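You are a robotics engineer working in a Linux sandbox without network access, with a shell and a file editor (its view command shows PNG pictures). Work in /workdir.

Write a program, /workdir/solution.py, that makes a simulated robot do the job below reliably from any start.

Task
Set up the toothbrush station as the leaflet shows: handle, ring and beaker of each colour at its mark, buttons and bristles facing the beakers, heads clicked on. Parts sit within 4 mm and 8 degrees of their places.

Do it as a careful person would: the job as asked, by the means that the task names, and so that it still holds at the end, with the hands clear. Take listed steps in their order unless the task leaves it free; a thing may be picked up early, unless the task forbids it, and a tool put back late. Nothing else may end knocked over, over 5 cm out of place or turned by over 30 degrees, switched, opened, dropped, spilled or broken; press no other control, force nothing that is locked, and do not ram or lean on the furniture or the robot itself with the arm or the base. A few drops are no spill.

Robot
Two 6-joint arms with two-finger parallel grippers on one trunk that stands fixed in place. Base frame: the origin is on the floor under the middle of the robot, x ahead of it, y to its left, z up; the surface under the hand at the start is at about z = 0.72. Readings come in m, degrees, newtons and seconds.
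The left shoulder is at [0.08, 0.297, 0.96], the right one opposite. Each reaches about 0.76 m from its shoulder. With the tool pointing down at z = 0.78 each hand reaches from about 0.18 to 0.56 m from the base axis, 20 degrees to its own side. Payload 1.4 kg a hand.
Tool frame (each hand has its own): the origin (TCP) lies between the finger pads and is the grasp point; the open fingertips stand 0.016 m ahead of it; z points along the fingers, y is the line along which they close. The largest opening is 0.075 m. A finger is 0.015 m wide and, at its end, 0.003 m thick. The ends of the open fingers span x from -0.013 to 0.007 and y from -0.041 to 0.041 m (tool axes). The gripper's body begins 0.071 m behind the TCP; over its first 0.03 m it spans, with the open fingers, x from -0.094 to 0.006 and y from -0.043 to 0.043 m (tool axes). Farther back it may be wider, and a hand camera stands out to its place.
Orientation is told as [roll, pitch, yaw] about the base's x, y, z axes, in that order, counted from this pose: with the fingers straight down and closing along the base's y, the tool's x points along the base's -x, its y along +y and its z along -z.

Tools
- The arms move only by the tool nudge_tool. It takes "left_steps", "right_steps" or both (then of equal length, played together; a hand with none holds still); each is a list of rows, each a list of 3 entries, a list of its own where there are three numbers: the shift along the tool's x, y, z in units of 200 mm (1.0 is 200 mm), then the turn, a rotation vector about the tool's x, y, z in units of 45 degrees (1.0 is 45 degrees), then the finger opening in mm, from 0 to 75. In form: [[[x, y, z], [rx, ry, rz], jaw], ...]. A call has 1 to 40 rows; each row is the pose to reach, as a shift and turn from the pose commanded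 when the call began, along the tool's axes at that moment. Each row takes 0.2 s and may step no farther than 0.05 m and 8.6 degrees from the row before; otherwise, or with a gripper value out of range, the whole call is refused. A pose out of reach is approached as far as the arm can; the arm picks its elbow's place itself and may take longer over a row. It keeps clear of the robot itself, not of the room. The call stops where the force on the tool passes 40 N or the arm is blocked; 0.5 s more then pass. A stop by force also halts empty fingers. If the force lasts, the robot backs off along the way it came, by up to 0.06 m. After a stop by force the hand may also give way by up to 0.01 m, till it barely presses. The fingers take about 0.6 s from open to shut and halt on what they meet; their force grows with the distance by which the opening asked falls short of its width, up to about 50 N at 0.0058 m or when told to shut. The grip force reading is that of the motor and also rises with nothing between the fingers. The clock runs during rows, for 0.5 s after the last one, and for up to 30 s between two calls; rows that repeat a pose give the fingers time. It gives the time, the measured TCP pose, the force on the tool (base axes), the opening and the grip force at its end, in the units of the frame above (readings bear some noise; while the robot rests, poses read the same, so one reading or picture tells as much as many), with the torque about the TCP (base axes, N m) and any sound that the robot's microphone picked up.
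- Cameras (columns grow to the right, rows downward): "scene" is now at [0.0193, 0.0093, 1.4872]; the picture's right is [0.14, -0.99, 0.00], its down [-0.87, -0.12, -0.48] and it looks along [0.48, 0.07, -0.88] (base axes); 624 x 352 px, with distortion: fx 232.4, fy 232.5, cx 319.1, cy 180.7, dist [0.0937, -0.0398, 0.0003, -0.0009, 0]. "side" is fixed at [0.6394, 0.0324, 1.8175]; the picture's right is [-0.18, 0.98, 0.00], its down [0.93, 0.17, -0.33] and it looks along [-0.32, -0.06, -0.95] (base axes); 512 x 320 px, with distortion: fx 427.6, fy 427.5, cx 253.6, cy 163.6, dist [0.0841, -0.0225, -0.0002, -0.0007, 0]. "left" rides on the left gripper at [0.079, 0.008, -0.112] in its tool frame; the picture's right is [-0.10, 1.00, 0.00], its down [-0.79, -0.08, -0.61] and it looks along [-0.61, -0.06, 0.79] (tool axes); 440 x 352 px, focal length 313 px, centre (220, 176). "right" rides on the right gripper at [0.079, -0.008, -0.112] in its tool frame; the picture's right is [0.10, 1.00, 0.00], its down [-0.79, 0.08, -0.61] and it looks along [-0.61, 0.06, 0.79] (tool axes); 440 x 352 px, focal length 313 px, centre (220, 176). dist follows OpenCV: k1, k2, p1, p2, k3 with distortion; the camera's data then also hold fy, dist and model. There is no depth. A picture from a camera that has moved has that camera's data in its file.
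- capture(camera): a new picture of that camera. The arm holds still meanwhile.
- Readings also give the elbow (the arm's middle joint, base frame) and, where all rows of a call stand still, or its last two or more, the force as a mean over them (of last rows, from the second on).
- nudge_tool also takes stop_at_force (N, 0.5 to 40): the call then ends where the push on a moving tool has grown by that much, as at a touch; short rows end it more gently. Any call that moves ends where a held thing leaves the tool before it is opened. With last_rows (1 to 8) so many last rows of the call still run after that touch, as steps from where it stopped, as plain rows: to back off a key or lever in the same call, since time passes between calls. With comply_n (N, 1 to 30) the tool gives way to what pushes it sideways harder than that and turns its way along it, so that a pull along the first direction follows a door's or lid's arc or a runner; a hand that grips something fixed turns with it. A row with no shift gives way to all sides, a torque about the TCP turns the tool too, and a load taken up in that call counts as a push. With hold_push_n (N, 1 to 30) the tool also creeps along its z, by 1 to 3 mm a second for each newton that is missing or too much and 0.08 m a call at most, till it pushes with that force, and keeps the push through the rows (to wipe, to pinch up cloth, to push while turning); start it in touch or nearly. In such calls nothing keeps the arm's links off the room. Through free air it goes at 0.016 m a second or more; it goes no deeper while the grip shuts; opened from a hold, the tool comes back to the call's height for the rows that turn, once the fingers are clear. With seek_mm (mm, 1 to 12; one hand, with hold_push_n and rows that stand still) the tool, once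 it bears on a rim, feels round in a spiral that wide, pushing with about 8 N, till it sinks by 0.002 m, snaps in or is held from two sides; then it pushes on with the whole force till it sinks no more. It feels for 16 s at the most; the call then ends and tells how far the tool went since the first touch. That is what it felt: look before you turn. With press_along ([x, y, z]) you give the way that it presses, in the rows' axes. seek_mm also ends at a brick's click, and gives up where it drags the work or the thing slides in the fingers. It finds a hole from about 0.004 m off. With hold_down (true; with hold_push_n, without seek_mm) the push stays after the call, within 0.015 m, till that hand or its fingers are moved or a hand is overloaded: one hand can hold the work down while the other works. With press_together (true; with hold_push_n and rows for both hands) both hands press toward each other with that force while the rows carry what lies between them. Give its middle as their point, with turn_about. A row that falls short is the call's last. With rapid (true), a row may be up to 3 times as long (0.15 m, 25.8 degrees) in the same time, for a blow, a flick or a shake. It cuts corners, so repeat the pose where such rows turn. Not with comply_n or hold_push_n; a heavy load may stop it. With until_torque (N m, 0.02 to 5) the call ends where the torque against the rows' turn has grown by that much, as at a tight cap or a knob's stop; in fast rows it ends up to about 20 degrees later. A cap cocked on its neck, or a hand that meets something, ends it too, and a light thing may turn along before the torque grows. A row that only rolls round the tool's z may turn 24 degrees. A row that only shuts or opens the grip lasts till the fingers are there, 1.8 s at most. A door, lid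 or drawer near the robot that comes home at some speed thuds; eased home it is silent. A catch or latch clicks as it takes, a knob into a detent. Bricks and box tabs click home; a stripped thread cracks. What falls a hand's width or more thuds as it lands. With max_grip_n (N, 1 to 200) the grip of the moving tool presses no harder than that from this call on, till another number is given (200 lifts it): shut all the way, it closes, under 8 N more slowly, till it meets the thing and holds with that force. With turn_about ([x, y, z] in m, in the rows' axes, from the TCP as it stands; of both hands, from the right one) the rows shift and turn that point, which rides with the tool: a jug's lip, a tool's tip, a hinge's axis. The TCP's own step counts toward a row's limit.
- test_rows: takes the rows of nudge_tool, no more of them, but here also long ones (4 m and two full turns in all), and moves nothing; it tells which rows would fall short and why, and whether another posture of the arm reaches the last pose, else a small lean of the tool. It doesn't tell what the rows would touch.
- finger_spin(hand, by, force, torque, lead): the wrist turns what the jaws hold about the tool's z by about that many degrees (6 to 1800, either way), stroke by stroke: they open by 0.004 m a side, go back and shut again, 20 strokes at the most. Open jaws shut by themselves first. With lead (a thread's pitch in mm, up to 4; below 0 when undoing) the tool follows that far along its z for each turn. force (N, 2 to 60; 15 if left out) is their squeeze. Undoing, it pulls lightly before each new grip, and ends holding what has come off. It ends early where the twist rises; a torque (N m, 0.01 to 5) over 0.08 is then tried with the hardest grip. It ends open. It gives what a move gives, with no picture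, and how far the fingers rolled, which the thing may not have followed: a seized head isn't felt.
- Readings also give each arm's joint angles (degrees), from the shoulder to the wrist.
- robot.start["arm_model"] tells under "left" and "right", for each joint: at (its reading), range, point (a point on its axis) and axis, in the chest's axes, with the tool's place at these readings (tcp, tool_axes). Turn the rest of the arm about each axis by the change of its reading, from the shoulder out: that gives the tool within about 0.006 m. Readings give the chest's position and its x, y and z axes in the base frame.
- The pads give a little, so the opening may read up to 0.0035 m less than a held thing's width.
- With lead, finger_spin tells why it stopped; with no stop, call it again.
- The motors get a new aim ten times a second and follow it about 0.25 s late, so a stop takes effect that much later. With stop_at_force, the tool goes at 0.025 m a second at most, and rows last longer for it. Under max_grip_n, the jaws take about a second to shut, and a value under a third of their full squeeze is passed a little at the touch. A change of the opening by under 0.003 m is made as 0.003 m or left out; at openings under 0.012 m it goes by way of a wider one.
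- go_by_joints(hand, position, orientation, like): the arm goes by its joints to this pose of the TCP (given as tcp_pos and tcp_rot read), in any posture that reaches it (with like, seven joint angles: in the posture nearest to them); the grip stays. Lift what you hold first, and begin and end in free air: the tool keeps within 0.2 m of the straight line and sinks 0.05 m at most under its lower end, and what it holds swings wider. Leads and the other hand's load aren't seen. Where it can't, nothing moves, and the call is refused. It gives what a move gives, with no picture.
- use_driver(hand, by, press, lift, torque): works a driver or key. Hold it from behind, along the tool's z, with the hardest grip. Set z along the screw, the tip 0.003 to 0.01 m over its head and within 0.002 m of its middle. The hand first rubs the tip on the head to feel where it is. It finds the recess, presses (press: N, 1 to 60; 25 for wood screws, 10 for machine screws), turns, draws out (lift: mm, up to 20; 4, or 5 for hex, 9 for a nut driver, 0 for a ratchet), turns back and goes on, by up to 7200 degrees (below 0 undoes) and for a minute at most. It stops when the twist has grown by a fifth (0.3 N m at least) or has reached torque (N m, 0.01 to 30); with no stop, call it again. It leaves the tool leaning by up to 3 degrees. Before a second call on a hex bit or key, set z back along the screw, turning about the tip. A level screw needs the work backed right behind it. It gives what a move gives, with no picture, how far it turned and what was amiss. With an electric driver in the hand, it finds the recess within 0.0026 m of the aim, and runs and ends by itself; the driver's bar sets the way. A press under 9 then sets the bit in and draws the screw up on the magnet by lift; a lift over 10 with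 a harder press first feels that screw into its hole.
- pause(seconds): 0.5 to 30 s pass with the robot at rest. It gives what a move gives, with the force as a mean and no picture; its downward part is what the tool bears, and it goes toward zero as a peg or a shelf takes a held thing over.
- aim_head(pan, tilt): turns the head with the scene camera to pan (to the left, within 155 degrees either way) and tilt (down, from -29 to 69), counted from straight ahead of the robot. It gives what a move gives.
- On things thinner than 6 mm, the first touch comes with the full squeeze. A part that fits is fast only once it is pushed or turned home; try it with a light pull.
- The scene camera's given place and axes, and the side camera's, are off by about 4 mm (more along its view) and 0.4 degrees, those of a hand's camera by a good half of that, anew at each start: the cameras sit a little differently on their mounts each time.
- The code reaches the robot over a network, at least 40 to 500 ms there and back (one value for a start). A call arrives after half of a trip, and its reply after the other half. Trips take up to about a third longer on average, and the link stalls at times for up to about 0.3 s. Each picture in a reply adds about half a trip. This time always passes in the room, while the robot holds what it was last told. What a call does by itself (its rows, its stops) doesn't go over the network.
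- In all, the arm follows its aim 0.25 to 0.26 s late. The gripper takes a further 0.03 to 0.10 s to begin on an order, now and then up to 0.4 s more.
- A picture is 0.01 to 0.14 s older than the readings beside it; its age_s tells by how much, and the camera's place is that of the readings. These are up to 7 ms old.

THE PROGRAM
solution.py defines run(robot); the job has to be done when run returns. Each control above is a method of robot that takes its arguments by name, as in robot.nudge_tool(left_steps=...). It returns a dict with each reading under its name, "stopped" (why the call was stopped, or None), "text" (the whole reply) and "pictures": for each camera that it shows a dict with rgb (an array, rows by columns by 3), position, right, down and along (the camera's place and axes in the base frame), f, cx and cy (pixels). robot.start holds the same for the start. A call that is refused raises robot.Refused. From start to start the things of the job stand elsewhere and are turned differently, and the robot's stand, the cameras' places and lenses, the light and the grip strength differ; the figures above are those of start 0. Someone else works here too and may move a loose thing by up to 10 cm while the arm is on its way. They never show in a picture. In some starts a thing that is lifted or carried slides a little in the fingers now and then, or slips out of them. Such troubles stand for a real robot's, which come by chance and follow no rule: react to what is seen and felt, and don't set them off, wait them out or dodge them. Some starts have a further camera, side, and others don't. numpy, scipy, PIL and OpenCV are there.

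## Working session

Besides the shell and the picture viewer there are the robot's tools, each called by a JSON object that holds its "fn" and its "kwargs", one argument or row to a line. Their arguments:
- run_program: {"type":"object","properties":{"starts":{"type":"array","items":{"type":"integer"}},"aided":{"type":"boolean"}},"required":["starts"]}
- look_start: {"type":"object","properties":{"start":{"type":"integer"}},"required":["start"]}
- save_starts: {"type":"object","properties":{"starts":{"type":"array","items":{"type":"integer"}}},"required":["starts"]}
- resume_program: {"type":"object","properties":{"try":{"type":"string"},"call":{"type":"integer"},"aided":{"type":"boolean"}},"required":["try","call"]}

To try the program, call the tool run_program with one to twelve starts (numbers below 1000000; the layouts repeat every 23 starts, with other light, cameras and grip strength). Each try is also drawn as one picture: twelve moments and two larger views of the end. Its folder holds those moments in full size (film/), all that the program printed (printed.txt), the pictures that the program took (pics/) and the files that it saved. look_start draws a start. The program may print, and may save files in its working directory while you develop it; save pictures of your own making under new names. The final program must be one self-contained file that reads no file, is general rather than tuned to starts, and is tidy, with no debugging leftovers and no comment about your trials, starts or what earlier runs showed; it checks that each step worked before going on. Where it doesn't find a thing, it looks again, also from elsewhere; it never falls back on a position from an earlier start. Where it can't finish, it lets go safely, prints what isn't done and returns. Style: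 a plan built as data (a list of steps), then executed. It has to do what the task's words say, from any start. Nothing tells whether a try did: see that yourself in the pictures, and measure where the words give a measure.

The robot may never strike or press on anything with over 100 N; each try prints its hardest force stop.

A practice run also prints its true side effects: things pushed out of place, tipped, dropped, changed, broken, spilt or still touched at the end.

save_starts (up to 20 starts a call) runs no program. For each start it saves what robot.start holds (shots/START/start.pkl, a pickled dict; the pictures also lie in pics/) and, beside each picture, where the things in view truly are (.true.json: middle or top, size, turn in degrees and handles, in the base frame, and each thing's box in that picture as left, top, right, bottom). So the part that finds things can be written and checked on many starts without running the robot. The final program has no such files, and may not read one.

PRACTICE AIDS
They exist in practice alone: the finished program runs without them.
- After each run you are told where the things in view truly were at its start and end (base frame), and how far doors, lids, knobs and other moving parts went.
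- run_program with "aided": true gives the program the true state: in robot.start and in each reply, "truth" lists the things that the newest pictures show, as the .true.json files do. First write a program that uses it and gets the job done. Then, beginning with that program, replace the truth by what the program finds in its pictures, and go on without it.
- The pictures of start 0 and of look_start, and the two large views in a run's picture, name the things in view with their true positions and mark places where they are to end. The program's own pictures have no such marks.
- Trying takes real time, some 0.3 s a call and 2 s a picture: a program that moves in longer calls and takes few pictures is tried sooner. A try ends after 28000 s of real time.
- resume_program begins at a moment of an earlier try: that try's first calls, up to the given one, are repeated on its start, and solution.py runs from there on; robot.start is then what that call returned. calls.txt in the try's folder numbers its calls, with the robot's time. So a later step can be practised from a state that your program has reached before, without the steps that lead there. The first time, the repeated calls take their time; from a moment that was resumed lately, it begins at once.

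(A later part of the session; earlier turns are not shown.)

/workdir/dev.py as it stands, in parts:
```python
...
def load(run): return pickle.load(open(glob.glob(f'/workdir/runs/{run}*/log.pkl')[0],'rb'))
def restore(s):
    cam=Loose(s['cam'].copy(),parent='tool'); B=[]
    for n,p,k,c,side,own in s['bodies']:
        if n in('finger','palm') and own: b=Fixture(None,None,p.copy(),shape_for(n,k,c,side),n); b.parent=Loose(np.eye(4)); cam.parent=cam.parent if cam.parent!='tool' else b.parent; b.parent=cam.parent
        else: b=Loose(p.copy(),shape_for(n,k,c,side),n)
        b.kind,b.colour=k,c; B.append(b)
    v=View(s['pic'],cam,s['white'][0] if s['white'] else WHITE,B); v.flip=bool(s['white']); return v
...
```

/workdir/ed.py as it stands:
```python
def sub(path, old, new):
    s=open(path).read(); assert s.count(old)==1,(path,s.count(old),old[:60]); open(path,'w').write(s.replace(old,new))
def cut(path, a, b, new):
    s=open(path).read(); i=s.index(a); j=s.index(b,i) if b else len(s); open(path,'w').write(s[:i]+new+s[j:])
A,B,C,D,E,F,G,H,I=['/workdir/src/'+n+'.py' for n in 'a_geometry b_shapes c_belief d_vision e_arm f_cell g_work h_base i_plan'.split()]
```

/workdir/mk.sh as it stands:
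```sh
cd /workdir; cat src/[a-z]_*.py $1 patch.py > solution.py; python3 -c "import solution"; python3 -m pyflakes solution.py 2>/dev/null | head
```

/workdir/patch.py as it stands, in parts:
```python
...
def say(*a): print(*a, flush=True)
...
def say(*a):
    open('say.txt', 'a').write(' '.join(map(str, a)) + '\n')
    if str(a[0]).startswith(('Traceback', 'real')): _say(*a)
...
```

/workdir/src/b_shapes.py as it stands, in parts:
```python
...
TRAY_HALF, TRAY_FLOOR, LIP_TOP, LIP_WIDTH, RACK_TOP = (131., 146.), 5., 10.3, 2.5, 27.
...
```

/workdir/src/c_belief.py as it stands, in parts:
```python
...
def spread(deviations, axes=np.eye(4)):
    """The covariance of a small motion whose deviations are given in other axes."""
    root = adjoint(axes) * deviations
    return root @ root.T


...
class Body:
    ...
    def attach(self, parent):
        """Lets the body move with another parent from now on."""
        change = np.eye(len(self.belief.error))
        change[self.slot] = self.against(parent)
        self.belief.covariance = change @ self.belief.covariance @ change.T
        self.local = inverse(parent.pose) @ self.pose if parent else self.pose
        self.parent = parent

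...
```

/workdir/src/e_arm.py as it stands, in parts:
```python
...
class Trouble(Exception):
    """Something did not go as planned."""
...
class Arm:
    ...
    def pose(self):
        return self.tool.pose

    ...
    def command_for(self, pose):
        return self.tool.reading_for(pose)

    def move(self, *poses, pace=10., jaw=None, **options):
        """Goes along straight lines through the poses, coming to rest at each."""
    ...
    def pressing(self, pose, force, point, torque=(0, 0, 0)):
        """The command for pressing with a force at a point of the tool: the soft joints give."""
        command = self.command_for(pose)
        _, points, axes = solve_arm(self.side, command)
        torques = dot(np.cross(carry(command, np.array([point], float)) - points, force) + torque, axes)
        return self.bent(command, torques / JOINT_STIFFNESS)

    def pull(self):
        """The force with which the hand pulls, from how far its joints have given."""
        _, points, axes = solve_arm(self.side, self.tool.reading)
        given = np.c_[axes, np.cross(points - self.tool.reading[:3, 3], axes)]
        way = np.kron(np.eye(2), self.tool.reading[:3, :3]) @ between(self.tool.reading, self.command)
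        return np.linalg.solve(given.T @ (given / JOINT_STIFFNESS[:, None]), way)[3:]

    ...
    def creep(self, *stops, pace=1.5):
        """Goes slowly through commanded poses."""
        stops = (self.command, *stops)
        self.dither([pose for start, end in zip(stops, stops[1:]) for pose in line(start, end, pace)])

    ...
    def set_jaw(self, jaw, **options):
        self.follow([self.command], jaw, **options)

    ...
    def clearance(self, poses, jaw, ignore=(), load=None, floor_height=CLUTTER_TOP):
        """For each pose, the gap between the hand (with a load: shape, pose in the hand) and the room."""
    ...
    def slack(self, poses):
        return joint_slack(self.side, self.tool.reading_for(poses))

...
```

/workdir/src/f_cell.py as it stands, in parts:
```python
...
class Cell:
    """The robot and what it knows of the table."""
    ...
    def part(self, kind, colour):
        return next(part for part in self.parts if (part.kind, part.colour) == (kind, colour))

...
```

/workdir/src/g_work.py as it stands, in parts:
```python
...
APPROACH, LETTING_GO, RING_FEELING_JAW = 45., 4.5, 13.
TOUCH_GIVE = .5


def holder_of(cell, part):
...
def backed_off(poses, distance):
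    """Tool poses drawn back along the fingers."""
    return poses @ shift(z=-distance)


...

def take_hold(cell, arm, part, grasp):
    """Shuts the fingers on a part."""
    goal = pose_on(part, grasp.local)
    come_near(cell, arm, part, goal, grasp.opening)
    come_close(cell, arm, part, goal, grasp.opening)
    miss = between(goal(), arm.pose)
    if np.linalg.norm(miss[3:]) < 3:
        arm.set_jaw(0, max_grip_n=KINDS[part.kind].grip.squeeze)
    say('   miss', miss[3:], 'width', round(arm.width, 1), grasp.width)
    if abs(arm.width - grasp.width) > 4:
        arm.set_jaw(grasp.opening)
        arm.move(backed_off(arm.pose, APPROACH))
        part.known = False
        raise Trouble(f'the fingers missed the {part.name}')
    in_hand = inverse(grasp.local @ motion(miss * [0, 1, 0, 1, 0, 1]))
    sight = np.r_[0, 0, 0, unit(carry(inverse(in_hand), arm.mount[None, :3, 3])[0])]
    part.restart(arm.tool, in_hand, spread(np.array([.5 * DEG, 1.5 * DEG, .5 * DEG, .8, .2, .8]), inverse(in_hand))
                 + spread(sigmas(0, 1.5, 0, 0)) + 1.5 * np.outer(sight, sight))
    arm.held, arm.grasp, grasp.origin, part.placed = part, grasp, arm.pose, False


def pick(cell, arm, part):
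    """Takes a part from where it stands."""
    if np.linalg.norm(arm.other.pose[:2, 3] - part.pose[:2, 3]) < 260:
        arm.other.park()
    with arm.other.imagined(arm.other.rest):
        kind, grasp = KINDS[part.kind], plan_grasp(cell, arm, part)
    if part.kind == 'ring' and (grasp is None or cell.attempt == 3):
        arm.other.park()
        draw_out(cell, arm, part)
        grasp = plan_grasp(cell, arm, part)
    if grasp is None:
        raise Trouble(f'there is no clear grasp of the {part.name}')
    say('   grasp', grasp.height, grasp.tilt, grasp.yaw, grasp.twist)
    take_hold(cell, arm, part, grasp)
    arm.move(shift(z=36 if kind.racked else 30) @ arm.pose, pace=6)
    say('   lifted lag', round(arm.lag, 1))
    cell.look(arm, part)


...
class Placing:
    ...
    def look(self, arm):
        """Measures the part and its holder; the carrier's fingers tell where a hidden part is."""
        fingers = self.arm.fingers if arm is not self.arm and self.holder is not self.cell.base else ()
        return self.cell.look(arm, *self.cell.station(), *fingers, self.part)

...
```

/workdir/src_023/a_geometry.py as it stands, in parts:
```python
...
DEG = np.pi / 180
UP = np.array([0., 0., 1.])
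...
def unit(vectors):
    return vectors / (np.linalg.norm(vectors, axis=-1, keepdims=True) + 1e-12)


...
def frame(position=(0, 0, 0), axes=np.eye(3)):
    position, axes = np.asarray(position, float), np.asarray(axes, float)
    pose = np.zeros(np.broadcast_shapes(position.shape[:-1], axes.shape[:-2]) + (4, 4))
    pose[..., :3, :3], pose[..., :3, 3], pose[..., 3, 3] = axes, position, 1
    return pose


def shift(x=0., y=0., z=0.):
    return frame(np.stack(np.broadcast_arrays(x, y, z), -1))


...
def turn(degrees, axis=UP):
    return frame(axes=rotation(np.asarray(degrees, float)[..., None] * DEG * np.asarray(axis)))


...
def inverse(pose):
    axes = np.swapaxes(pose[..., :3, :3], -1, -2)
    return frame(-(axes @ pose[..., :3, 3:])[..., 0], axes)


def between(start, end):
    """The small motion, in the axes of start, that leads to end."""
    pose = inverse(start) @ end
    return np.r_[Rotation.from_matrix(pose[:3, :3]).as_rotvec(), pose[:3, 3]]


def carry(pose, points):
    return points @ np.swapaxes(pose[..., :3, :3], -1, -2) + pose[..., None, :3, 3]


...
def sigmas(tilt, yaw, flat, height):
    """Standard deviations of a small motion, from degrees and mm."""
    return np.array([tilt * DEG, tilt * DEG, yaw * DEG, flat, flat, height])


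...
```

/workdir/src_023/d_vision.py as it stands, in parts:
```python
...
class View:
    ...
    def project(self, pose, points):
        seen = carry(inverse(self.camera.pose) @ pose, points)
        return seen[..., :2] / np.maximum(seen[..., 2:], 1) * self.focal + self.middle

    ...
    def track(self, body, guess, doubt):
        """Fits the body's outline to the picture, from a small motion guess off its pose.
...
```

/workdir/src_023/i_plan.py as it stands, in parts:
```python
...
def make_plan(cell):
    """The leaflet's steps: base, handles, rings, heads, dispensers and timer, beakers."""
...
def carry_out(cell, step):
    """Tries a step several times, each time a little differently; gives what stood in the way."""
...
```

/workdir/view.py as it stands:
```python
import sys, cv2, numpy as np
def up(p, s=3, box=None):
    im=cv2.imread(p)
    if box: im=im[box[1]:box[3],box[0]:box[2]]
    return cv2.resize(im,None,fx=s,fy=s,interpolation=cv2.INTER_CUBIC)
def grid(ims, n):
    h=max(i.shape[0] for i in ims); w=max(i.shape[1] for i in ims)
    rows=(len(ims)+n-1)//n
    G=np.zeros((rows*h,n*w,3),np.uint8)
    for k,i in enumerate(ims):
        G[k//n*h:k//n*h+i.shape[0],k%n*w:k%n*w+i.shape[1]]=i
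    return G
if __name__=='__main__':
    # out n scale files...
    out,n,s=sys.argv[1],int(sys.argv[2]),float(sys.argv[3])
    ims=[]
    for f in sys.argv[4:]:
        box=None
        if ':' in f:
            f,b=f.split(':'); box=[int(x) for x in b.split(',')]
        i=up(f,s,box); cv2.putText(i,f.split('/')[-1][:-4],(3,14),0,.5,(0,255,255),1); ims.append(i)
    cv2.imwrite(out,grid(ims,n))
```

```bash
cd /workdir && rm -f v/a.png && python3 - <<'EOF'
from dev import *
L=load('025_start42'); ims=[]
for k in (14,15,16,17):
    v=restore(L['views'][k]); b=[b for b in v.bodies if b.name=='green ring'][0]
    c=np.int32(v.project(b.pose,np.array([[0,0,4.]]))[0])
    im=L['views'][k]['pic']['rgb'][c[1]-40:c[1]+40,c[0]-55:c[0]+55][::-1,::-1,::-1]
    ims.append(cv2.resize(np.uint8(np.clip(im*1.5,0,255)),None,fx=4,fy=4,interpolation=cv2.INTER_CUBIC))
cv2.imwrite('v/a.png',tiles(ims,2))
EOF
```

```text
(no output)
```

View /workdir/v/a.png

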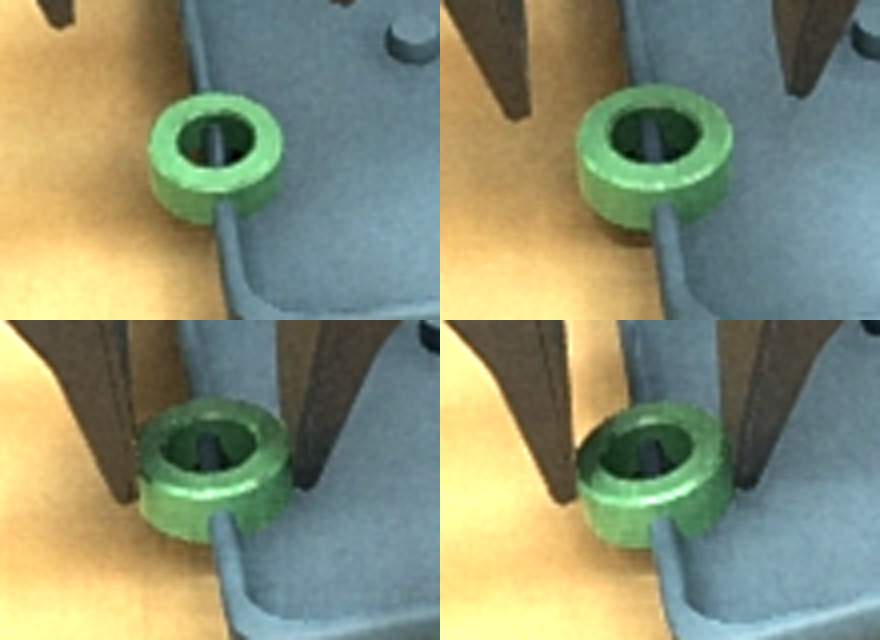

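```bash
cd /workdir && python3 - <<'EOF'
from dev import *
L=load('025_start42')
for k in (14,15,16,17):
    v=restore(L['views'][k]); b=[b for b in v.bodies if b.name=='green ring'][0]
    b.pose=frame(b.pose[:3,3])
    out=[]
    for g in (-8,0,8):
        f=v.track(b,np.r_[g*DEG,0,0,0,0,0],spread(sigmas(10,1,2,2))); out.append((np.round(f.small[:2]/DEG,1),round(f.share,2)))
    print(k,out)
EOF
grep -i "ring green\|green marker" -A0 runs/025_start42/*.txt | head -3 | cut -c1-200; python3 - <<'EOF'
import json,glob
for f in sorted(glob.glob('/workdir/runs/025_start42/pics/*true*'))[-3:]:
    T=json.load(open(f)); T=T['things'] if isinstance(T,dict) else T
    print(f[-22:],[ (t['centre'],t['tilt'],t['foot_top_z']) for t in T if 'green marker' in t['name']])
EOF
```

```text
14 [(array([-0.5, -1. ]), np.float64(1.0)), (array([-0.7, -1.4]), np.float64(1.0)), (array([-0.7, -1.1]), np.float64(1.0))]
15 [(array([0.6, 0.2]), np.float64(1.0)), (array([0.6, 0.1]), np.float64(1.0)), (array([0.9, 0.1]), np.float64(1.0))]
16 [(array([4.9, 1.4]), np.float64(0.94)), (array([4.9, 1.4]), np.float64(0.94)), (array([4.9, 1.4]), np.float64(0.94))]
17 [(array([3., 1.]), np.float64(0.88)), (array([3.3, 0.8]), np.float64(0.91)), (array([2.9, 0.8]), np.float64(0.88))]
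```

```bash
cd /workdir && python3 - <<'EOF'
from ed import *
sub(G,"def pick(cell, arm, part):",'''def rock_loose(cell, arm, part, tray):
    """Lifts a part a little; if it is jammed at the tray's lip, it is rocked till it comes free."""
    start, foot = arm.pose, frame(part.pose[:3, 3])
    side = unit(start[:3, 1] * [1, 1, 0])
    axes = np.cross(UP, np.outer((1, -1), side * np.sign(side @ (foot - tray.pose)[:3, 3])))
    angles, hand = np.arange(0, ROCKING + 1, 3), inverse(foot) @ start
    for stroke in range(8):
        arm.creep(arm.command_for(shift(z=7 + (stroke > 0)) @ start))
        say('   pull', arm.pull(), 'rise', (arm.pose - start)[:3, 3], 'w', arm.width)
        if arm.pull()[2] < 1.8:
            return
        arm.set_jaw(0, max_grip_n=200)
        paths = [foot @ shift(z=1 + 13 * np.sin(angles * DEG) * (part.kind == 'timer')) @ turn(angles, axis) @ hand
                 for axis in axes[:1 + (part.kind == 'timer')]]
        counts = [np.argmin(np.r_[np.minimum(arm.slack(path), arm.clearance(path, arm.width, (tray,), None, -np.inf)), 0] > 1)
                  for path in paths]
        best = np.argmax(counts)
        path = paths[best][:max(counts[best], 1)]
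        say('   rock', counts)
        out, back = ([arm.pressing(pose, 1.5 * UP, part.local[:3, 3], way * ROCKING_TORQUE * axes[best])
                      for pose in path[::way]] for way in (1, -1))
        arm.creep(*out, pace=8)
        say('   out', between(foot, arm.pose @ inverse(hand)) / ([DEG] * 3 + [1] * 3), arm.pull(), arm.width)
        cell.look(arm)
        arm.creep(*back, pace=8)
        say('   back', between(foot, arm.pose @ inverse(hand)) / ([DEG] * 3 + [1] * 3), arm.pull(), arm.width)
    arm.creep(arm.command_for(start))
    arm.held = None
    arm.set_jaw(arm.grasp.opening)
    part.attach(None)
    arm.move(backed_off(arm.pose, APPROACH), pace=8)
    raise Trouble(f'the {part.name} is stuck in the tray')


def pick(cell, arm, part):''')
sub(G,"TOUCH_GIVE = .5\n","TOUCH_GIVE = .5\nROCKING, ROCKING_TORQUE = 30, 150\n")
sub(G,"""    take_hold(cell, arm, part, grasp)
""","""    take_hold(cell, arm, part, grasp)
    tray = cell.trays[kind.hand]
    if tray.known and abs(max(abs(inverse(tray.pose) @ part.pose)[:2, 3] - TRAY_HALF)) < 20 and part.kind in ('ring', 'timer'):
        rock_loose(cell, arm, part, tray)
""")
EOF
cat > exp7.py <<'EOF'

def run(robot):
    cell = Cell(robot); plan = make_plan(cell)
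    for step in plan[:2]: carry_out(cell, step)
    timer = cell.part('timer', 'sand')
    loc = carry(inverse(cell.trays[1].pose), timer.pose[None, :3, 3])[0]
    if loc[1] > 115:
        for step in plan[2:]:
            if any(w in step.title for w in ('base', 'dispenser', 'timer')): carry_out(cell, step)
    else:
        cell.attempt = 0; pick(cell, cell.arms[0], cell.part('ring', 'green'))
EOF
sh mk.sh exp7.py
```

```text
(no output)
```

{"fn": "run_program", "kwargs": {
  "starts": [40,42],
  "aided": true
}}

```text
start 40: the program ran to its end; ended at 850 s after 254 calls; force stops 0; side effects: none; picture: runs/026_start40/film.png
truly, at the start (base frame, m): toothbrush station base middle [0.516, -0.024, 0.737], turned 4.0 degrees; blue brush handle middle [0.618, 0.239, 0.796], turned -90.0 degrees; blue marker ring middle [0.477, 0.294, 0.729], turned 106.0 degrees; pink brush handle middle [0.617, 0.363, 0.796], turned -90.0 degrees; pink marker ring middle [0.424, 0.204, 0.729], turned 14.0 degrees; green brush handle middle [0.618, 0.177, 0.796], turned -90.0 degrees; green marker ring middle [0.46, 0.357, 0.729], turned 38.0 degrees; yellow brush handle middle [0.617, 0.301, 0.796], turned -90.0 degrees; yellow marker ring middle [0.429, 0.248, 0.729], turned -169.0 degrees; blue rinsing beaker middle [0.535, -0.42, 0.764], turned -90.0 degrees; pink rinsing beaker middle [0.44, -0.31, 0.764], turned -90.0 degrees; green rinsing beaker middle [0.535, -0.31, 0.764], turned -90.0 degrees; yellow rinsing beaker middle [0.44, -0.42, 0.764], turned -90.0 degrees; mint toothpaste dispenser middle [0.628, -0.44, 0.779], turned -90.0 degrees; sand timer middle [0.661, -0.352, 0.767], turned 47.0 degrees; orange toothpaste dispenser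 middle [0.628, -0.29, 0.779], turned -90.0 degrees
truly, at the end (base frame, m): toothbrush station base middle [0.411, -0.032, 0.737], turned -91.0 degrees; blue brush handle middle [0.618, 0.239, 0.796], turned -90.0 degrees; blue marker ring middle [0.477, 0.294, 0.729], turned 106.0 degrees; pink brush handle middle [0.617, 0.363, 0.796], turned -90.0 degrees; pink marker ring middle [0.424, 0.204, 0.729], turned 14.0 degrees; green brush handle middle [0.618, 0.177, 0.796], turned -90.0 degrees; green marker ring middle [0.46, 0.357, 0.729], turned 38.0 degrees; yellow brush handle middle [0.617, 0.301, 0.796], turned -90.0 degrees; yellow marker ring middle [0.429, 0.248, 0.729], turned -169.0 degrees; blue rinsing beaker middle [0.524, -0.416, 0.764], turned -89.0 degrees; pink rinsing beaker middle [0.428, -0.307, 0.764], turned -89.0 degrees; green rinsing beaker middle [0.523, -0.306, 0.764], turned -89.0 degrees; yellow rinsing beaker middle [0.429, -0.417, 0.764], turned -89.0 degrees; mint toothpaste dispenser middle [0.453, 0.042, 0.784], turned -60.0 degrees; sand timer middle [0.45, -0.032, 0.771], turned 93.0 degrees; orange toothpaste dispenser middle [0.45, -0.106, 0.784], turned -62.0 degrees
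real 963s cpu 21s

start 42: the program ran to its end; ended at 87 s after 49 calls; force stops 0; side effects: station ring green is still touched; picture: runs/026_start42/film.png
truly, at the start (base frame, m): toothbrush station base middle [0.423, 0.049, 0.737], turned -71.0 degrees; blue brush handle middle [0.52, 0.334, 0.796], turned -90.0 degrees; blue marker ring middle [0.299, 0.401, 0.729], turned 140.0 degrees; pink brush handle middle [0.52, 0.458, 0.796], turned -90.0 degrees; pink marker ring middle [0.298, 0.311, 0.729], turned -94.0 degrees; green brush handle middle [0.52, 0.272, 0.796], turned -90.0 degrees; green marker ring middle [0.316, 0.494, 0.73], turned 135.0 degrees; yellow brush handle middle [0.52, 0.396, 0.796], turned -90.0 degrees; yellow marker ring middle [0.367, 0.372, 0.729], turned 20.0 degrees; blue rinsing beaker middle [0.435, -0.32, 0.764], turned -90.0 degrees; pink rinsing beaker middle [0.34, -0.21, 0.764], turned -90.0 degrees; green rinsing beaker middle [0.435, -0.21, 0.764], turned -90.0 degrees; yellow rinsing beaker middle [0.34, -0.32, 0.764], turned -90.0 degrees; mint toothpaste dispenser middle [0.528, -0.34, 0.779], turned -90.0 degrees; sand timer middle [0.528, -0.265, 0.766], turned -90.0 degrees; orange toothpaste dispenser middle [0.528, -0.19, 0.779], turned -90.0 degrees
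truly, at the end (base frame, m): toothbrush station base middle [0.423, 0.049, 0.737], turned -71.0 degrees; blue brush handle middle [0.515, 0.335, 0.796], turned -91.0 degrees; blue marker ring middle [0.295, 0.406, 0.729], turned 139.0 degrees; pink brush handle middle [0.517, 0.459, 0.796], turned -91.0 degrees; pink marker ring middle [0.293, 0.316, 0.729], turned -95.0 degrees; green brush handle middle [0.514, 0.273, 0.796], turned -91.0 degrees; green marker ring middle [0.314, 0.498, 0.73], turned 134.0 degrees; yellow brush handle middle [0.516, 0.397, 0.796], turned -91.0 degrees; yellow marker ring middle [0.363, 0.376, 0.729], turned 19.0 degrees; blue rinsing beaker middle [0.435, -0.32, 0.764], turned -90.0 degrees; pink rinsing beaker middle [0.34, -0.21, 0.764], turned -90.0 degrees; green rinsing beaker middle [0.435, -0.21, 0.764], turned -90.0 degrees; yellow rinsing beaker middle [0.34, -0.32, 0.764], turned -90.0 degrees; mint toothpaste dispenser middle [0.528, -0.34, 0.779], turned -90.0 degrees; sand timer middle [0.528, -0.265, 0.766], turned -90.0 degrees; orange toothpaste dispenser middle [0.528, -0.19, 0.779], turned -90.0 degrees
Traceback (most recent call last):
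  File "solution.py", line 2168, in run
    try: _run(robot)
         ~~~~^^^^^^^
  File "solution.py", line 2108, in run
    cell.attempt = 0; pick(cell, cell.arms[0], cell.part('ring', 'green'))
                      ~~~~^^^^^^^^^^^^^^^^^^^^^^^^^^^^^^^^^^^^^^^^^^^^^^^^
  File "solution.py", line 1646, in pick
    rock_loose(cell, arm, part, tray)
    ~~~~~~~~~~^^^^^^^^^^^^^^^^^^^^^^^
  File "solution.py", line 1617, in rock_loose
    arm.creep(*out, pace=8)
    ~~~~~~~~~^^^^^^^^^^^^^^
  File "solution.py", line 984, in creep
    self.dither([pose for start, end in zip(stops, stops[1:]) for pose in line(start, end, pace)])
    ~~~~~~~~~~~^^^^^^^^^^^^^^^^^^^^^^^^^^^^^^^^^^^^^^^^^^^^^^^^^^^^^^^^^^^^^^^^^^^^^^^^^^^^^^^^^^^
  File "solution.py", line 977, in dither
    if 'the other arm' in self.follow(shaken)['text']:
                          ~~~~~~~~~~~^^^^^^^^
  File "solution.py", line 936, in follow
    raise Trouble(f'the {part.name} slipped out of the fingers')
<run_path>.Trouble: the green ring slipped out of the fingers

real 109s cpu 7s
```

```bash
cd /workdir && sed -n '/in the sand timer 0/,$p' runs/026_start40/say.txt | sed 's/  */ /g' | grep -v "File\|~~\|^ [a-z]* *[a-z_.]*(" | cut -c1-130 | head -24;  sed -n '/^ *grasp/,$p' runs/026_start42/say.txt | sed 's/  */ /g' | grep -v "File\|~~\|^ [a-z]* *[a-z_.]*(" | cut -c1-130 | head -30
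```

```text
== set in the sand timer 0 664s
 grasp 72 62 399.931956083095 -310.0
 #202 v41 R: sand timer n59 0.81 x3 d1.9
 #205 v42 R: sand timer n70 0.79 x7 d2.8
 miss [ 0.1 -0.1 -0. ] width 25.0 25.3
 pull [-1.6 0.3 2.5] rise [-0. 0.3 0.3] w 25.0
 rock [np.int64(7), np.int64(11)]
 out [ 17. -23.5 3.2 11.7 6.2 28.9] [-7. -2.2 -3.1] 26.4
 #212 v43 R: 
 back [-0.6 0.7 -0.3 -4.6 -1.8 5. ] [ 6.3 0.6 -0.9] 24.6
 pull [-3.3 -1. 0.2] rise [-2.7 -0.5 6.1] w 24.6
 lifted lag 4.1
 #216 v44 R: sand timer n90 0.79 x18/n85 0.33 x3 d7.7
 vantage [-72 310 12 0] [-72 350 28 0] [-64 350 20 0]
 #218 v45 L: base n494 0.97 x3 d1.6
 #220 v46 R: sand timer n88 0.84 x1 d0.6
 #223 v47 R: sand timer n88 0.78 x0 d0.4
 #225 v48 L: base n464 0.96 x0 d0.3; sand timer n45 0.80 x4 d2.3
 above [ 0.4 2.4 29.9] rot [ 4.7 -2.1 51.2]
 peck [0. 0.] -> [-1.8 0.4 23.1] [-0.6 -0.7 2.2]
 above [ 0.9 3.4 28.5] rot [ 4.5 -2.1 50.8]
 peck [0.7 1.1] -> [-0.8 1. 22.9] [-0.7 0.2 1.8]
 above [-1.1 2.8 28.3] rot [ 4.8 -2.1 51.1]
 peck [-0.7 1.1] -> [-2.4 1.8 22.7] [-0.7 0.8 1.9]
 grasp 3 20 89.56581317421728 0.0
 #36 v14 L: left tray MISS n178 0.59 x3/n176 0.62 x2 d3.1; green ring n33 0.97 x0 d1.6
 felt 2.9 lag 6.9
 #42 v15 L: green ring n40 0.95 x1 d0.6
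 miss [-0. 0.1 0. ] width 18.0 18.2
 pull [0.6 0.7 4.4] rise [-1.1 -1.1 2.9] w 18.0
 rock [np.int64(11)]
 #49 STOPPED stopped in row 17 (left hand): the held thing left the tool; the commanded pose is now the measured one
Traceback (most recent call last):
<run_path>.Trouble: the green ring slipped out of the fingers

real 109s cpu 7s
```

```bash
cd /workdir; ls; wc -l src/*; cat mk.sh; cat patch.py; cat s.sh; ls runs | tail -8
```

```text
anakin.py
anastep.py
calls.py
dev.py
devlib.py
ed.py
exp1.py
exp2.py
exp3.py
exp4.py
exp5.py
exp6.py
exp7.py
fails.py
finger.pkl
fitbase.py
joint.py
kin.py
layouts.pkl
mk.sh
patch.py
pecks.py
pics
raw.py
runs
s.sh
self.pkl
short.pkl
shots
showlog.py
sim.py
solution.py
src
src_021
src_023
start0
t1.py
t10.py
t11.py
t12.py
t13.py
t14.py
t15.py
t16.py
t17.py
t18.py
t19.py
t2.py
t20.py
t21.py
t22.py
t23.py
t24.py
t25.py
t26.py
t27.py
t28.py
t29.py
t3.py
t30.py
t31.py
t32.py
t33.py
t34.py
t35.py
t36.py
t4.py
t5.py
t6.py
t7.py
t8.py
t9.py
two.py
v
view.py
   172 src/a_geometry.py
   187 src/b_shapes.py
   162 src/c_belief.py
   318 src/d_vision.py
   301 src/e_arm.py
   260 src/f_cell.py
   439 src/g_work.py
   137 src/h_base.py
   121 src/i_plan.py
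  2097 total
cd /workdir; cat src/[a-z]_*.py $1 patch.py > solution.py; python3 -c "import solution"; python3 -m pyflakes solution.py 2>/dev/null | head


# ======================= development logging
import pickle, copy, time, traceback
np.set_printoptions(precision=1, suppress=True, linewidth=200)
LOG = dict(views=[], calls=[]); TRUTH = {}; T0 = time.time(); NOTE = ['']
def say(*a): print(*a, flush=True)
class Spy:
    def __init__(s, r): s.r, s.start, s.Refused, s.n = r, r.start, r.Refused, 0
    def __getattr__(s, k):
        def f(**a):
            rep = getattr(s.r, k)(**a); s.n += 1
            for t in rep.get('truth', ()) if isinstance(rep.get('truth', ()), (list, tuple)) else rep['truth']['things']: TRUTH[t['name']] = t
            if k == 'capture': LOG['pic'] = rep['pictures'][a['camera']]
            else:
                LOG['calls'].append((s.n, k, {x: v for x, v in a.items() if 'steps' not in x}, {x: v for x, v in rep.items() if x not in ('pictures', 'truth')}, [arm.command.copy() for arm in CELL[0].arms]))
                if rep.get('stopped'): say(f'   #{s.n} STOPPED', rep['stopped'])
                for w in ('thud', 'click', 'crack', 'sound', 'heard'):
                    if w in rep['text'].lower(): say(f'   #{s.n} SOUND', [l for l in rep['text'].split('\n') if w in l.lower()]); break
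            return rep
        return f
CELL = []
def truth_of(part):
    for n, t in TRUTH.items():
        if part.kind in n and (part.colour in n): return frame([t['centre'][0]*1e3, t['centre'][1]*1e3, t['foot_top_z'][0]*1e3]) @ turn(t['yaw']), t
    return None, None
def snapshot(view):
    return dict(n=CELL[0].robot.n, note=NOTE[0], pic=LOG.get('pic'), cam=view.camera.pose.copy(), white=[a.white for a in CELL[0].arms if a.camera is view.camera],
                bodies=[(b.name, b.pose.copy(), getattr(b, 'kind', ''), getattr(b, 'colour', ''), [a.side for a in CELL[0].arms if b is a.palm] + [s for a in CELL[0].arms for f, s in zip(a.fingers, (1, -1)) if f is b], b.parent is view.camera.parent) for b in CELL[0].bodies()])
_init, _look, _observe, _fit, _detect, _overview = Cell.__init__, Cell.look, Cell.observe, Cell.fit, Cell.detect, Cell.overview
def init(self, robot): CELL.append(self); _init(self, Spy(robot))
LINE = []
def fit(self, view, body, extra):
    f = _fit(self, view, body, extra); LOG['fit'] = f; return f
def observe(self, view, body, moved=None):
    before = body.pose.copy(); fits = []
    def fit2(v, b, e): f = _fit(self, v, b, e); fits.append(f); return f
    self.fit = fit2; r = _observe(self, view, body, moved); del self.fit
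    if r is not None:
        s = f"{body.name}{'' if r else ' MISS'} " + '/'.join(f'n{f.count} {f.share:.2f} x{f.surprise:.0f}' for f in fits) + f' d{np.linalg.norm(fits[-1].small[3:]):.1f}'
        LINE.append(s)
    return r
def look(self, arm, *parts):
    flush(); r = _look(self, arm, *parts); LOG['views'].append(snapshot(self.view))
    say(f' #{self.robot.n} v{len(LOG["views"])-1} {arm.name[0].upper()}:', '; '.join(LINE)); LINE.clear(); return r
def flush():
    if LINE: say('    +', '; '.join(LINE)); LINE.clear()
def detect(self, view, part):
    r = _detect(self, view, part); LINE.clear()
    if r:
        t = truth_of(part)[0]; say('    found', part.name, part.pose[:3, 3], round(heading(part.pose)), '' if t is None else f'err {part.pose[:3, 3]-t[:3, 3]}')
        LOG['views'][-1] = snapshot(view)
    return r
def overview(self, *a, **k):
    v = _overview(self, *a, **k); LOG['views'].append(snapshot(v)); t = truth_of(self.base)[0]
    say('overview', self.base.known, self.base.pose[:3, 3], round(heading(self.base.pose)), '' if t is None else f'err {self.base.pose[:3, 3]-t[:3, 3]}'); return v
Cell.__init__, Cell.look, Cell.observe, Cell.detect, Cell.overview = init, look, observe, detect, overview
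_run = run
def run(robot):
    try: _run(robot)
    except Exception: flush(); say(traceback.format_exc()[-1500:])
    finally:
        flush(); LOG.pop('pic', 0); LOG.pop('fit', 0)
        if CELL: LOG['room'] = CELL[0].room
        pickle.dump(LOG, open('log.pkl', 'wb')); say(f'real {time.time()-T0:.0f}s cpu {time.process_time():.0f}s')
QUIET = [False]
_say = say
def say(*a):
    open('say.txt', 'a').write(' '.join(map(str, a)) + '\n')
    if str(a[0]).startswith(('Traceback', 'real')): _say(*a)
_co = carry_out
def carry_out(cell, step):
    NOTE[0] = step.title; return _co(cell, step)
sed 's/  */ /g' /workdir/runs/$1*/say.txt | grep -v "^ File\|~~" | cut -c1-${2:-200}
023_start42
023_start45
024_start38
024_start42
025_start38
025_start42
026_start40
026_start42
```

```bash
cd /workdir; cut -c1-170 runs/026_start40/say.txt | head -150
```

```text
== find the base 0 0s
overview True [514.8 -29.4 720. ] 3 err [-1.2 -5.4  0. ]
   vantage [-40 320 55 0] [-32 320 45 0] [-48 320 45 0]
 #6 v1 L: base MISS n680 0.35 x5/n722 0.31 x3 d29.3; finger n103 0.99 x2 d2.6; finger n102 0.97 x2 d2.3
   vantage [8 320 45 0] [-8 320 45 0] [-16 320 55 0]
 #8 v2 L: base n767 0.99 x2 d22.3; finger n100 0.99 x0 d0.1; finger n99 0.99 x0 d0.2
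   vantage [32 320 55 0] [24 320 45 0] [40 320 45 0]
 #11 v3 R: base n727 0.90 x1 d7.3; finger n99 0.99 x2 d2.4; finger n103 0.99 x1 d2.1
   vantage [-8 320 55 0] [-16 320 45 0] [0 320 45 0]
 #13 v4 R: base n760 0.99 x1 d1.6; finger n102 0.98 x0 d0.1; finger n105 0.97 x0 d0.1
== find the parts 0 35s
   vantage [0 340 55 0] [-8 340 45 0] [-24 340 55 0]
 #16 v5 L: base MISS n145 0.56 x30/n139 0.55 x12 d34.8
    found blue handle [613.4 242.2 722.7] -93 err [-4.6  3.2 -2.3]
    found pink handle [615.7 367.5 723.8] -85 err [-1.3  4.5 -1.2]
    found green handle [613.3 179.7 723.7] -91 err [-4.7  2.7 -1.3]
    found yellow handle [613.6 303.9 724.3] -93 err [-3.4  2.9 -0.7]
    found blue ring [473.  298.9 723.7] -95 err [-4.   4.9 -1.3]
    found pink ring [418.6 209.7 723.7] -88 err [-5.4  5.7 -1.3]
    found green ring [456.4 362.3 723.6] -87 err [-3.6  5.3 -1.4]
    found yellow ring [424.6 253.3 723.5] -85 err [-4.4  5.3 -1.5]
    found blue head [517.2 181.  724.6] -88 
    found pink head [517.7 366.9 724.6] -89 
    found green head [517.6 304.7 724.4] -90 
    found yellow head [517.8 242.6 724.3] -89 
   vantage [0 340 55 0] [-8 340 45 0] [-8 340 65 0]
 #18 v6 L: base n205 0.88 x2 d4.3; left tray n202 0.99 x1 d2.2; blue handle n50 1.00 x1 d1.5; pink handle n20 0.90 x0 d0.0; green handle n50 1.00 x0 d0.5; yellow handle n
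   vantage [-8 340 55 0] [0 340 45 0] [16 340 55 0]
 #21 v7 R: base n120 0.67 x1/n132 0.52 x4 d9.2
    found mint dispenser [ 635.9 -445.1  726.4] -92 err [ 7.9 -5.1  1.4]
    found orange dispenser [ 634.3 -292.1  724. ] -87 err [ 6.3 -2.1 -1. ]
    found blue beaker [ 538.2 -423.3  727.2] -82 err [ 3.2 -3.3  2.2]
    found pink beaker [ 440.7 -313.6  727.5] -84 err [ 0.7 -3.6  2.5]
    found green beaker [ 537.3 -312.6  726. ] -97 err [ 2.3 -2.6  1. ]
   vantage [8 340 55 0] [-24 340 55 0] [-8 340 65 0]
 #23 v8 R: base n184 0.95 x20/n184 0.93 x3 d11.1; orange dispenser n26 0.71 x2 d3.1; blue beaker n20 0.80 x0 d0.7; pink beaker n67 0.97 x1 d0.8; green beaker n39 0.87 x1 
   vantage [0 340 55 0] [-8 340 45 0] [8 340 45 0]
 #25 v9 R: mint dispenser n38 0.92 x6 d4.8; orange dispenser n63 0.95 x2 d0.5; blue beaker n92 0.99 x3 d1.2; green beaker n85 0.93 x1 d1.1
    found sand timer [ 664.7 -355.5  725.8] -89 err [ 3.7 -3.5 -0.2]
   vantage [-24 340 55 0] [-16 340 45 0] [0 340 55 0]
 #27 v10 R: mint dispenser n43 0.91 x3 d2.8; blue beaker MISS n64 0.48 x1/n64 0.64 x1 d1.7; pink beaker n67 0.94 x1 d1.0; green beaker n16 0.94 x0 d0.2
   vantage [8 340 55 0] [32 340 55 0] [0 340 45 0]
 #29 v11 R: base n294 0.94 x4 d2.9; orange dispenser n44 0.94 x0 d0.6; blue beaker n41 0.68 x3/n41 0.59 x0 d1.4; pink beaker n59 0.92 x1 d0.6; green beaker n27 0.74 x1 d0
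    found yellow beaker [ 444.9 -426.6  722.4] -65 err [ 4.9 -6.6 -2.6]
   vantage [-8 340 55 0] [-16 340 45 0] [-32 340 55 0]
 #31 v12 R: right tray n203 0.91 x1 d2.2; mint dispenser n41 0.95 x1 d1.2; orange dispenser n51 0.96 x1 d0.3; sand timer n27 0.96 x1 d0.6; blue beaker n56 0.84 x1 d0.4; p
== turn the base to the front 0 70s
   base grip left 44.0 51 51 [410. -30.] -89.99999999999999
 #34 v13 L: base n832 1.00 x23/n832 0.99 x1 d7.8
   width 43.8
   carried [412.4 -32.3 730.4] -89.89905691881523 0.7082839990402096
   set [407.6 -27.6 719.7] -90.42456743007989 0.2057223884931888
   vantage [-40 320 55 0] [-48 320 45 0] [-64 320 55 0]
 #46 v14 L: base n784 0.99 x0 d2.8; finger n101 0.99 x0 d0.1; finger n99 0.98 x0 d0.1
== set in the mint dispenser 0 120s
   grasp 97 56 105.34172296731576 340.0
 #48 v15 R: mint dispenser MISS n119 0.29 x4/n112 0.28 x2 d7.3
! set in the mint dispenser the mint dispenser is no longer where it was #48
== set in the mint dispenser 1 125s
   vantage [8 340 45 0] [-16 340 45 0] [-32 380 45 0]
 #51 v16 R: 
    found mint dispenser [ 635.4 -441.3  723.3] -82 err [ 7.4 -1.3 -1.7]
   grasp 97 56 411.73608624209595 -320.0
 #53 v17 R: mint dispenser n106 0.97 x6 d4.5
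 #56 v18 R: mint dispenser n146 0.81 x2 d1.4
   miss [ 0.1 -0.3  0.3] width 22.4 21.7
   lifted lag 9.8
 #60 v19 R: mint dispenser n166 0.87 x0 d0.5
   vantage [-88 310 20 18] [-64 310 12 0] [-72 350 28 0]
 #62 v20 L: base n523 0.89 x2 d2.4; mint dispenser n39 0.95 x1 d2.7
 #65 v21 R: mint dispenser n166 0.88 x2 d0.5
 #68 v22 R: mint dispenser n161 0.86 x2 d0.5
 #70 v23 L: base n440 0.86 x0 d0.3; mint dispenser n51 0.84 x1 d1.5
   above [ 0.5  2.5 28.2] rot [ 4.6 -1.7 39.1]
   peck [0. 0.] -> [ 3.  -8.2 13.1] [-0.6 -1.1 -0.6]
   push 2 [2.  0.7 1.2] [ 0.1 -0.3 39.1] [0.  0.6 1. ]
 #79 v24 L: base n446 0.85 x0 d0.2; mint dispenser n60 0.90 x4 d2.3
   left [-0.4  1.1  1.9] rot [ 0.5  0.2 39.1]
== set in the orange dispenser 0 211s
   grasp 97 56 97.36728488204004 -10.0
 #81 v25 R: orange dispenser MISS n97 0.48 x10/n99 0.64 x1 d5.1
! set in the orange dispenser the orange dispenser is no longer where it was #81
== set in the orange dispenser 1 218s
   vantage [8 340 45 0] [24 380 45 18] [-16 340 45 0]
 #84 v26 R: 
    found orange dispenser [ 632.4 -289.   722.9] -89 err [ 4.4  1.  -2.1]
   grasp 97 56 419.4542874520349 -330.0
 #86 v27 R: orange dispenser n111 0.97 x3 d3.0
 #89 v28 R: orange dispenser n161 0.81 x8 d1.3
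   miss [0.  0.1 0.4] width 21.8 21.7
   lifted lag 9.5
 #93 v29 R: orange dispenser n151 0.85 x2 d1.1
   vantage [-80 350 20 0] [-72 350 28 0] [-64 310 12 0]
 #95 v30 L: base n450 1.00 x0 d0.5
 #97 v31 R: orange dispenser n151 0.84 x0 d0.0
 #100 v32 R: orange dispenser n152 0.88 x0 d0.0
 #102 v33 L: base n416 1.00 x0 d0.2; orange dispenser n84 0.79 x1 d1.5
   above [-0.2  1.9 28.8] rot [ 4.8 -1.4 29.5]
   peck [0. 0.] -> [-0.4 -0.8 23.1] [-1.  -0.6  0.8]
   above [-0.   3.1 28.2] rot [ 4.9 -1.2 29.6]
   peck [0.7 1.1] -> [ 0.6  0.6 23.1] [-0.6 -0.8  1.6]
   above [-1.   3.3 28.6] rot [ 5.  -1.2 29.5]
   peck [-0.7  1.1] -> [-1.1  0.6 23.2] [-1.  -0.4  2. ]
   above [ 1.6  1.  28.6] rot [ 4.6 -1.7 29.2]
   peck [ 0.7 -1.1] -> [-0.7  0.2 23.3] [-0.7  0.1  2.2]
   above [-0.4  1.2 28.5] rot [ 4.9 -1.4 29.4]
   peck [-0.7 -1.1] -> [-1.8 -0.4 23.6] [-0.1  0.7  1.9]
   above [ 1.6  2.5 28. ] rot [ 4.9 -1.4 29.4]
   peck [1.3 0. ] -> [-0.4 -0.  23.5] [-1.  -0.9  1.4]
   above [-1.5  1.7 29. ] rot [ 4.9 -1.1 29.5]
   peck [-1.3  0. ] -> [-2.6  0.9 23.5] [-0.9 -0.1  2.1]
 #130 v34 L: base n414 0.99 x1 d0.5; orange dispenser n83 0.81 x2 d1.4
   above [ 0.1  4.5 28.2] rot [ 4.8 -1.4 29.5]
   peck [0.  2.3] -> [-1.5  2.6 23.4] [-1.4 -1.7  2.6]
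   above [-0.2  0.2 29.1] rot [ 4.9 -1.2 29.1]
   peck [ 0.  -2.3] -> [-0.5 -2.5 23.5] [-1.1  0.6  2.5]
   above [ 1.4  4.6 28.8] rot [ 5.  -1.3 29.4]
   peck [1.3 2.3] -> [-0.8  2.1 23.5] [-0.7 -0.6  2. ]
   above [-1.6  4.2 28.6] rot [ 4.7 -1.2 29.5]
   peck [-1.3  2.3] -> [-2.   2.5 23.8] [-0.9  0.4  2.6]
   above [ 1.6  0.5 28.8] rot [ 5.  -1.3 29.4]
   peck [ 1.3 -2.3] -> [-0.7 -2.6 23.6] [-1.3 -0.8  2.9]
   above [ 1.5  3.2 28.8] rot [ 4.8 -1.3 29.6]
   peck [2.  1.1] -> [ 0.2  2.5 23.8] [-1.  -0.8  0.9]
   above [-1.1  0.  28.3] rot [ 5.  -1.3 29.4]
   peck [-1.3 -2.3] -> [-2.8 -1.9 23.7] [-0.9 -1.1  2. ]
 #157 v35 L: base n422 0.99 x0 d0.3; orange dispenser n77 0.75 x2 d1.2
   above [-2.1  3.8 29. ] rot [ 5.  -1.2 29.7]
   peck [-2.   1.1] -> [-2.3  2.  23.7] [-0.4 -0.5  1.7]
   above [ 2.   1.1 29.1] rot [ 4.7 -1.4 29.6]
   peck [ 2.  -1.1] -> [ 0.4 -0.9 23.7] [-0.4 -0.2  1. ]
   above [-2.   1.7 28.9] rot [ 5.  -1.2 29.5]
   peck [-2.  -1.1] -> [-3.2 -0.7 24. ] [-0.3  0.   1.9]
   above [ 0.6  5.  28.5] rot [ 4.7 -1.5 29.6]
   peck [0.7 3.4] -> [-0.2  4.8 23.7] [-1.1  0.4  2.3]
   above [-0.4  5.1 28.1] rot [ 4.9 -1.3 29.6]
   peck [-0.7  3.4] -> [-1.5  5.1 23.8] [-1.2  0.4  1.2]
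   above [ 0.5 -1.1 28.4] rot [ 5.  -1.3 29.5]
   peck [ 0.7 -3.4] -> [-0.7 -2.4 23.9] [-1.1 -1.4  2.5]
   above [-0.9 -1.  28.3] rot [ 5.1 -1.  29.6]
   peck [-0.7 -3.4] -> [-2.2 -3.1 23.9] [-1.2 -1.3  2.6]
! set in the orange dispenser the orange dispenser does not go in #182
== set in the orange dispenser 2 619s
   vantage [-64 400 28 0] [-64 310 12 0] [-72 350 28 0]
 #184 v36 L: base n463 0.95 x0 d0.9; orange dispenser n65 0.56 x2/n68 0.82 x1 d7.9
 #186 v37 R: orange dispenser n155 0.88 x8 d2.9
 #189 v38 R: orange dispenser n152 0.88 x3 d0.9
 #191 v39 L: base n464 0.97 x0 d0.1; orange dispenser n65 0.83 x5 d2.4
   above [-0.5  2.2 28.4] rot [ 5.2 -1.  30.1]
   peck [0. 0.] -> [ 2.3 -5.3 16. ] [-0.1 -0.8 -1.1]
```

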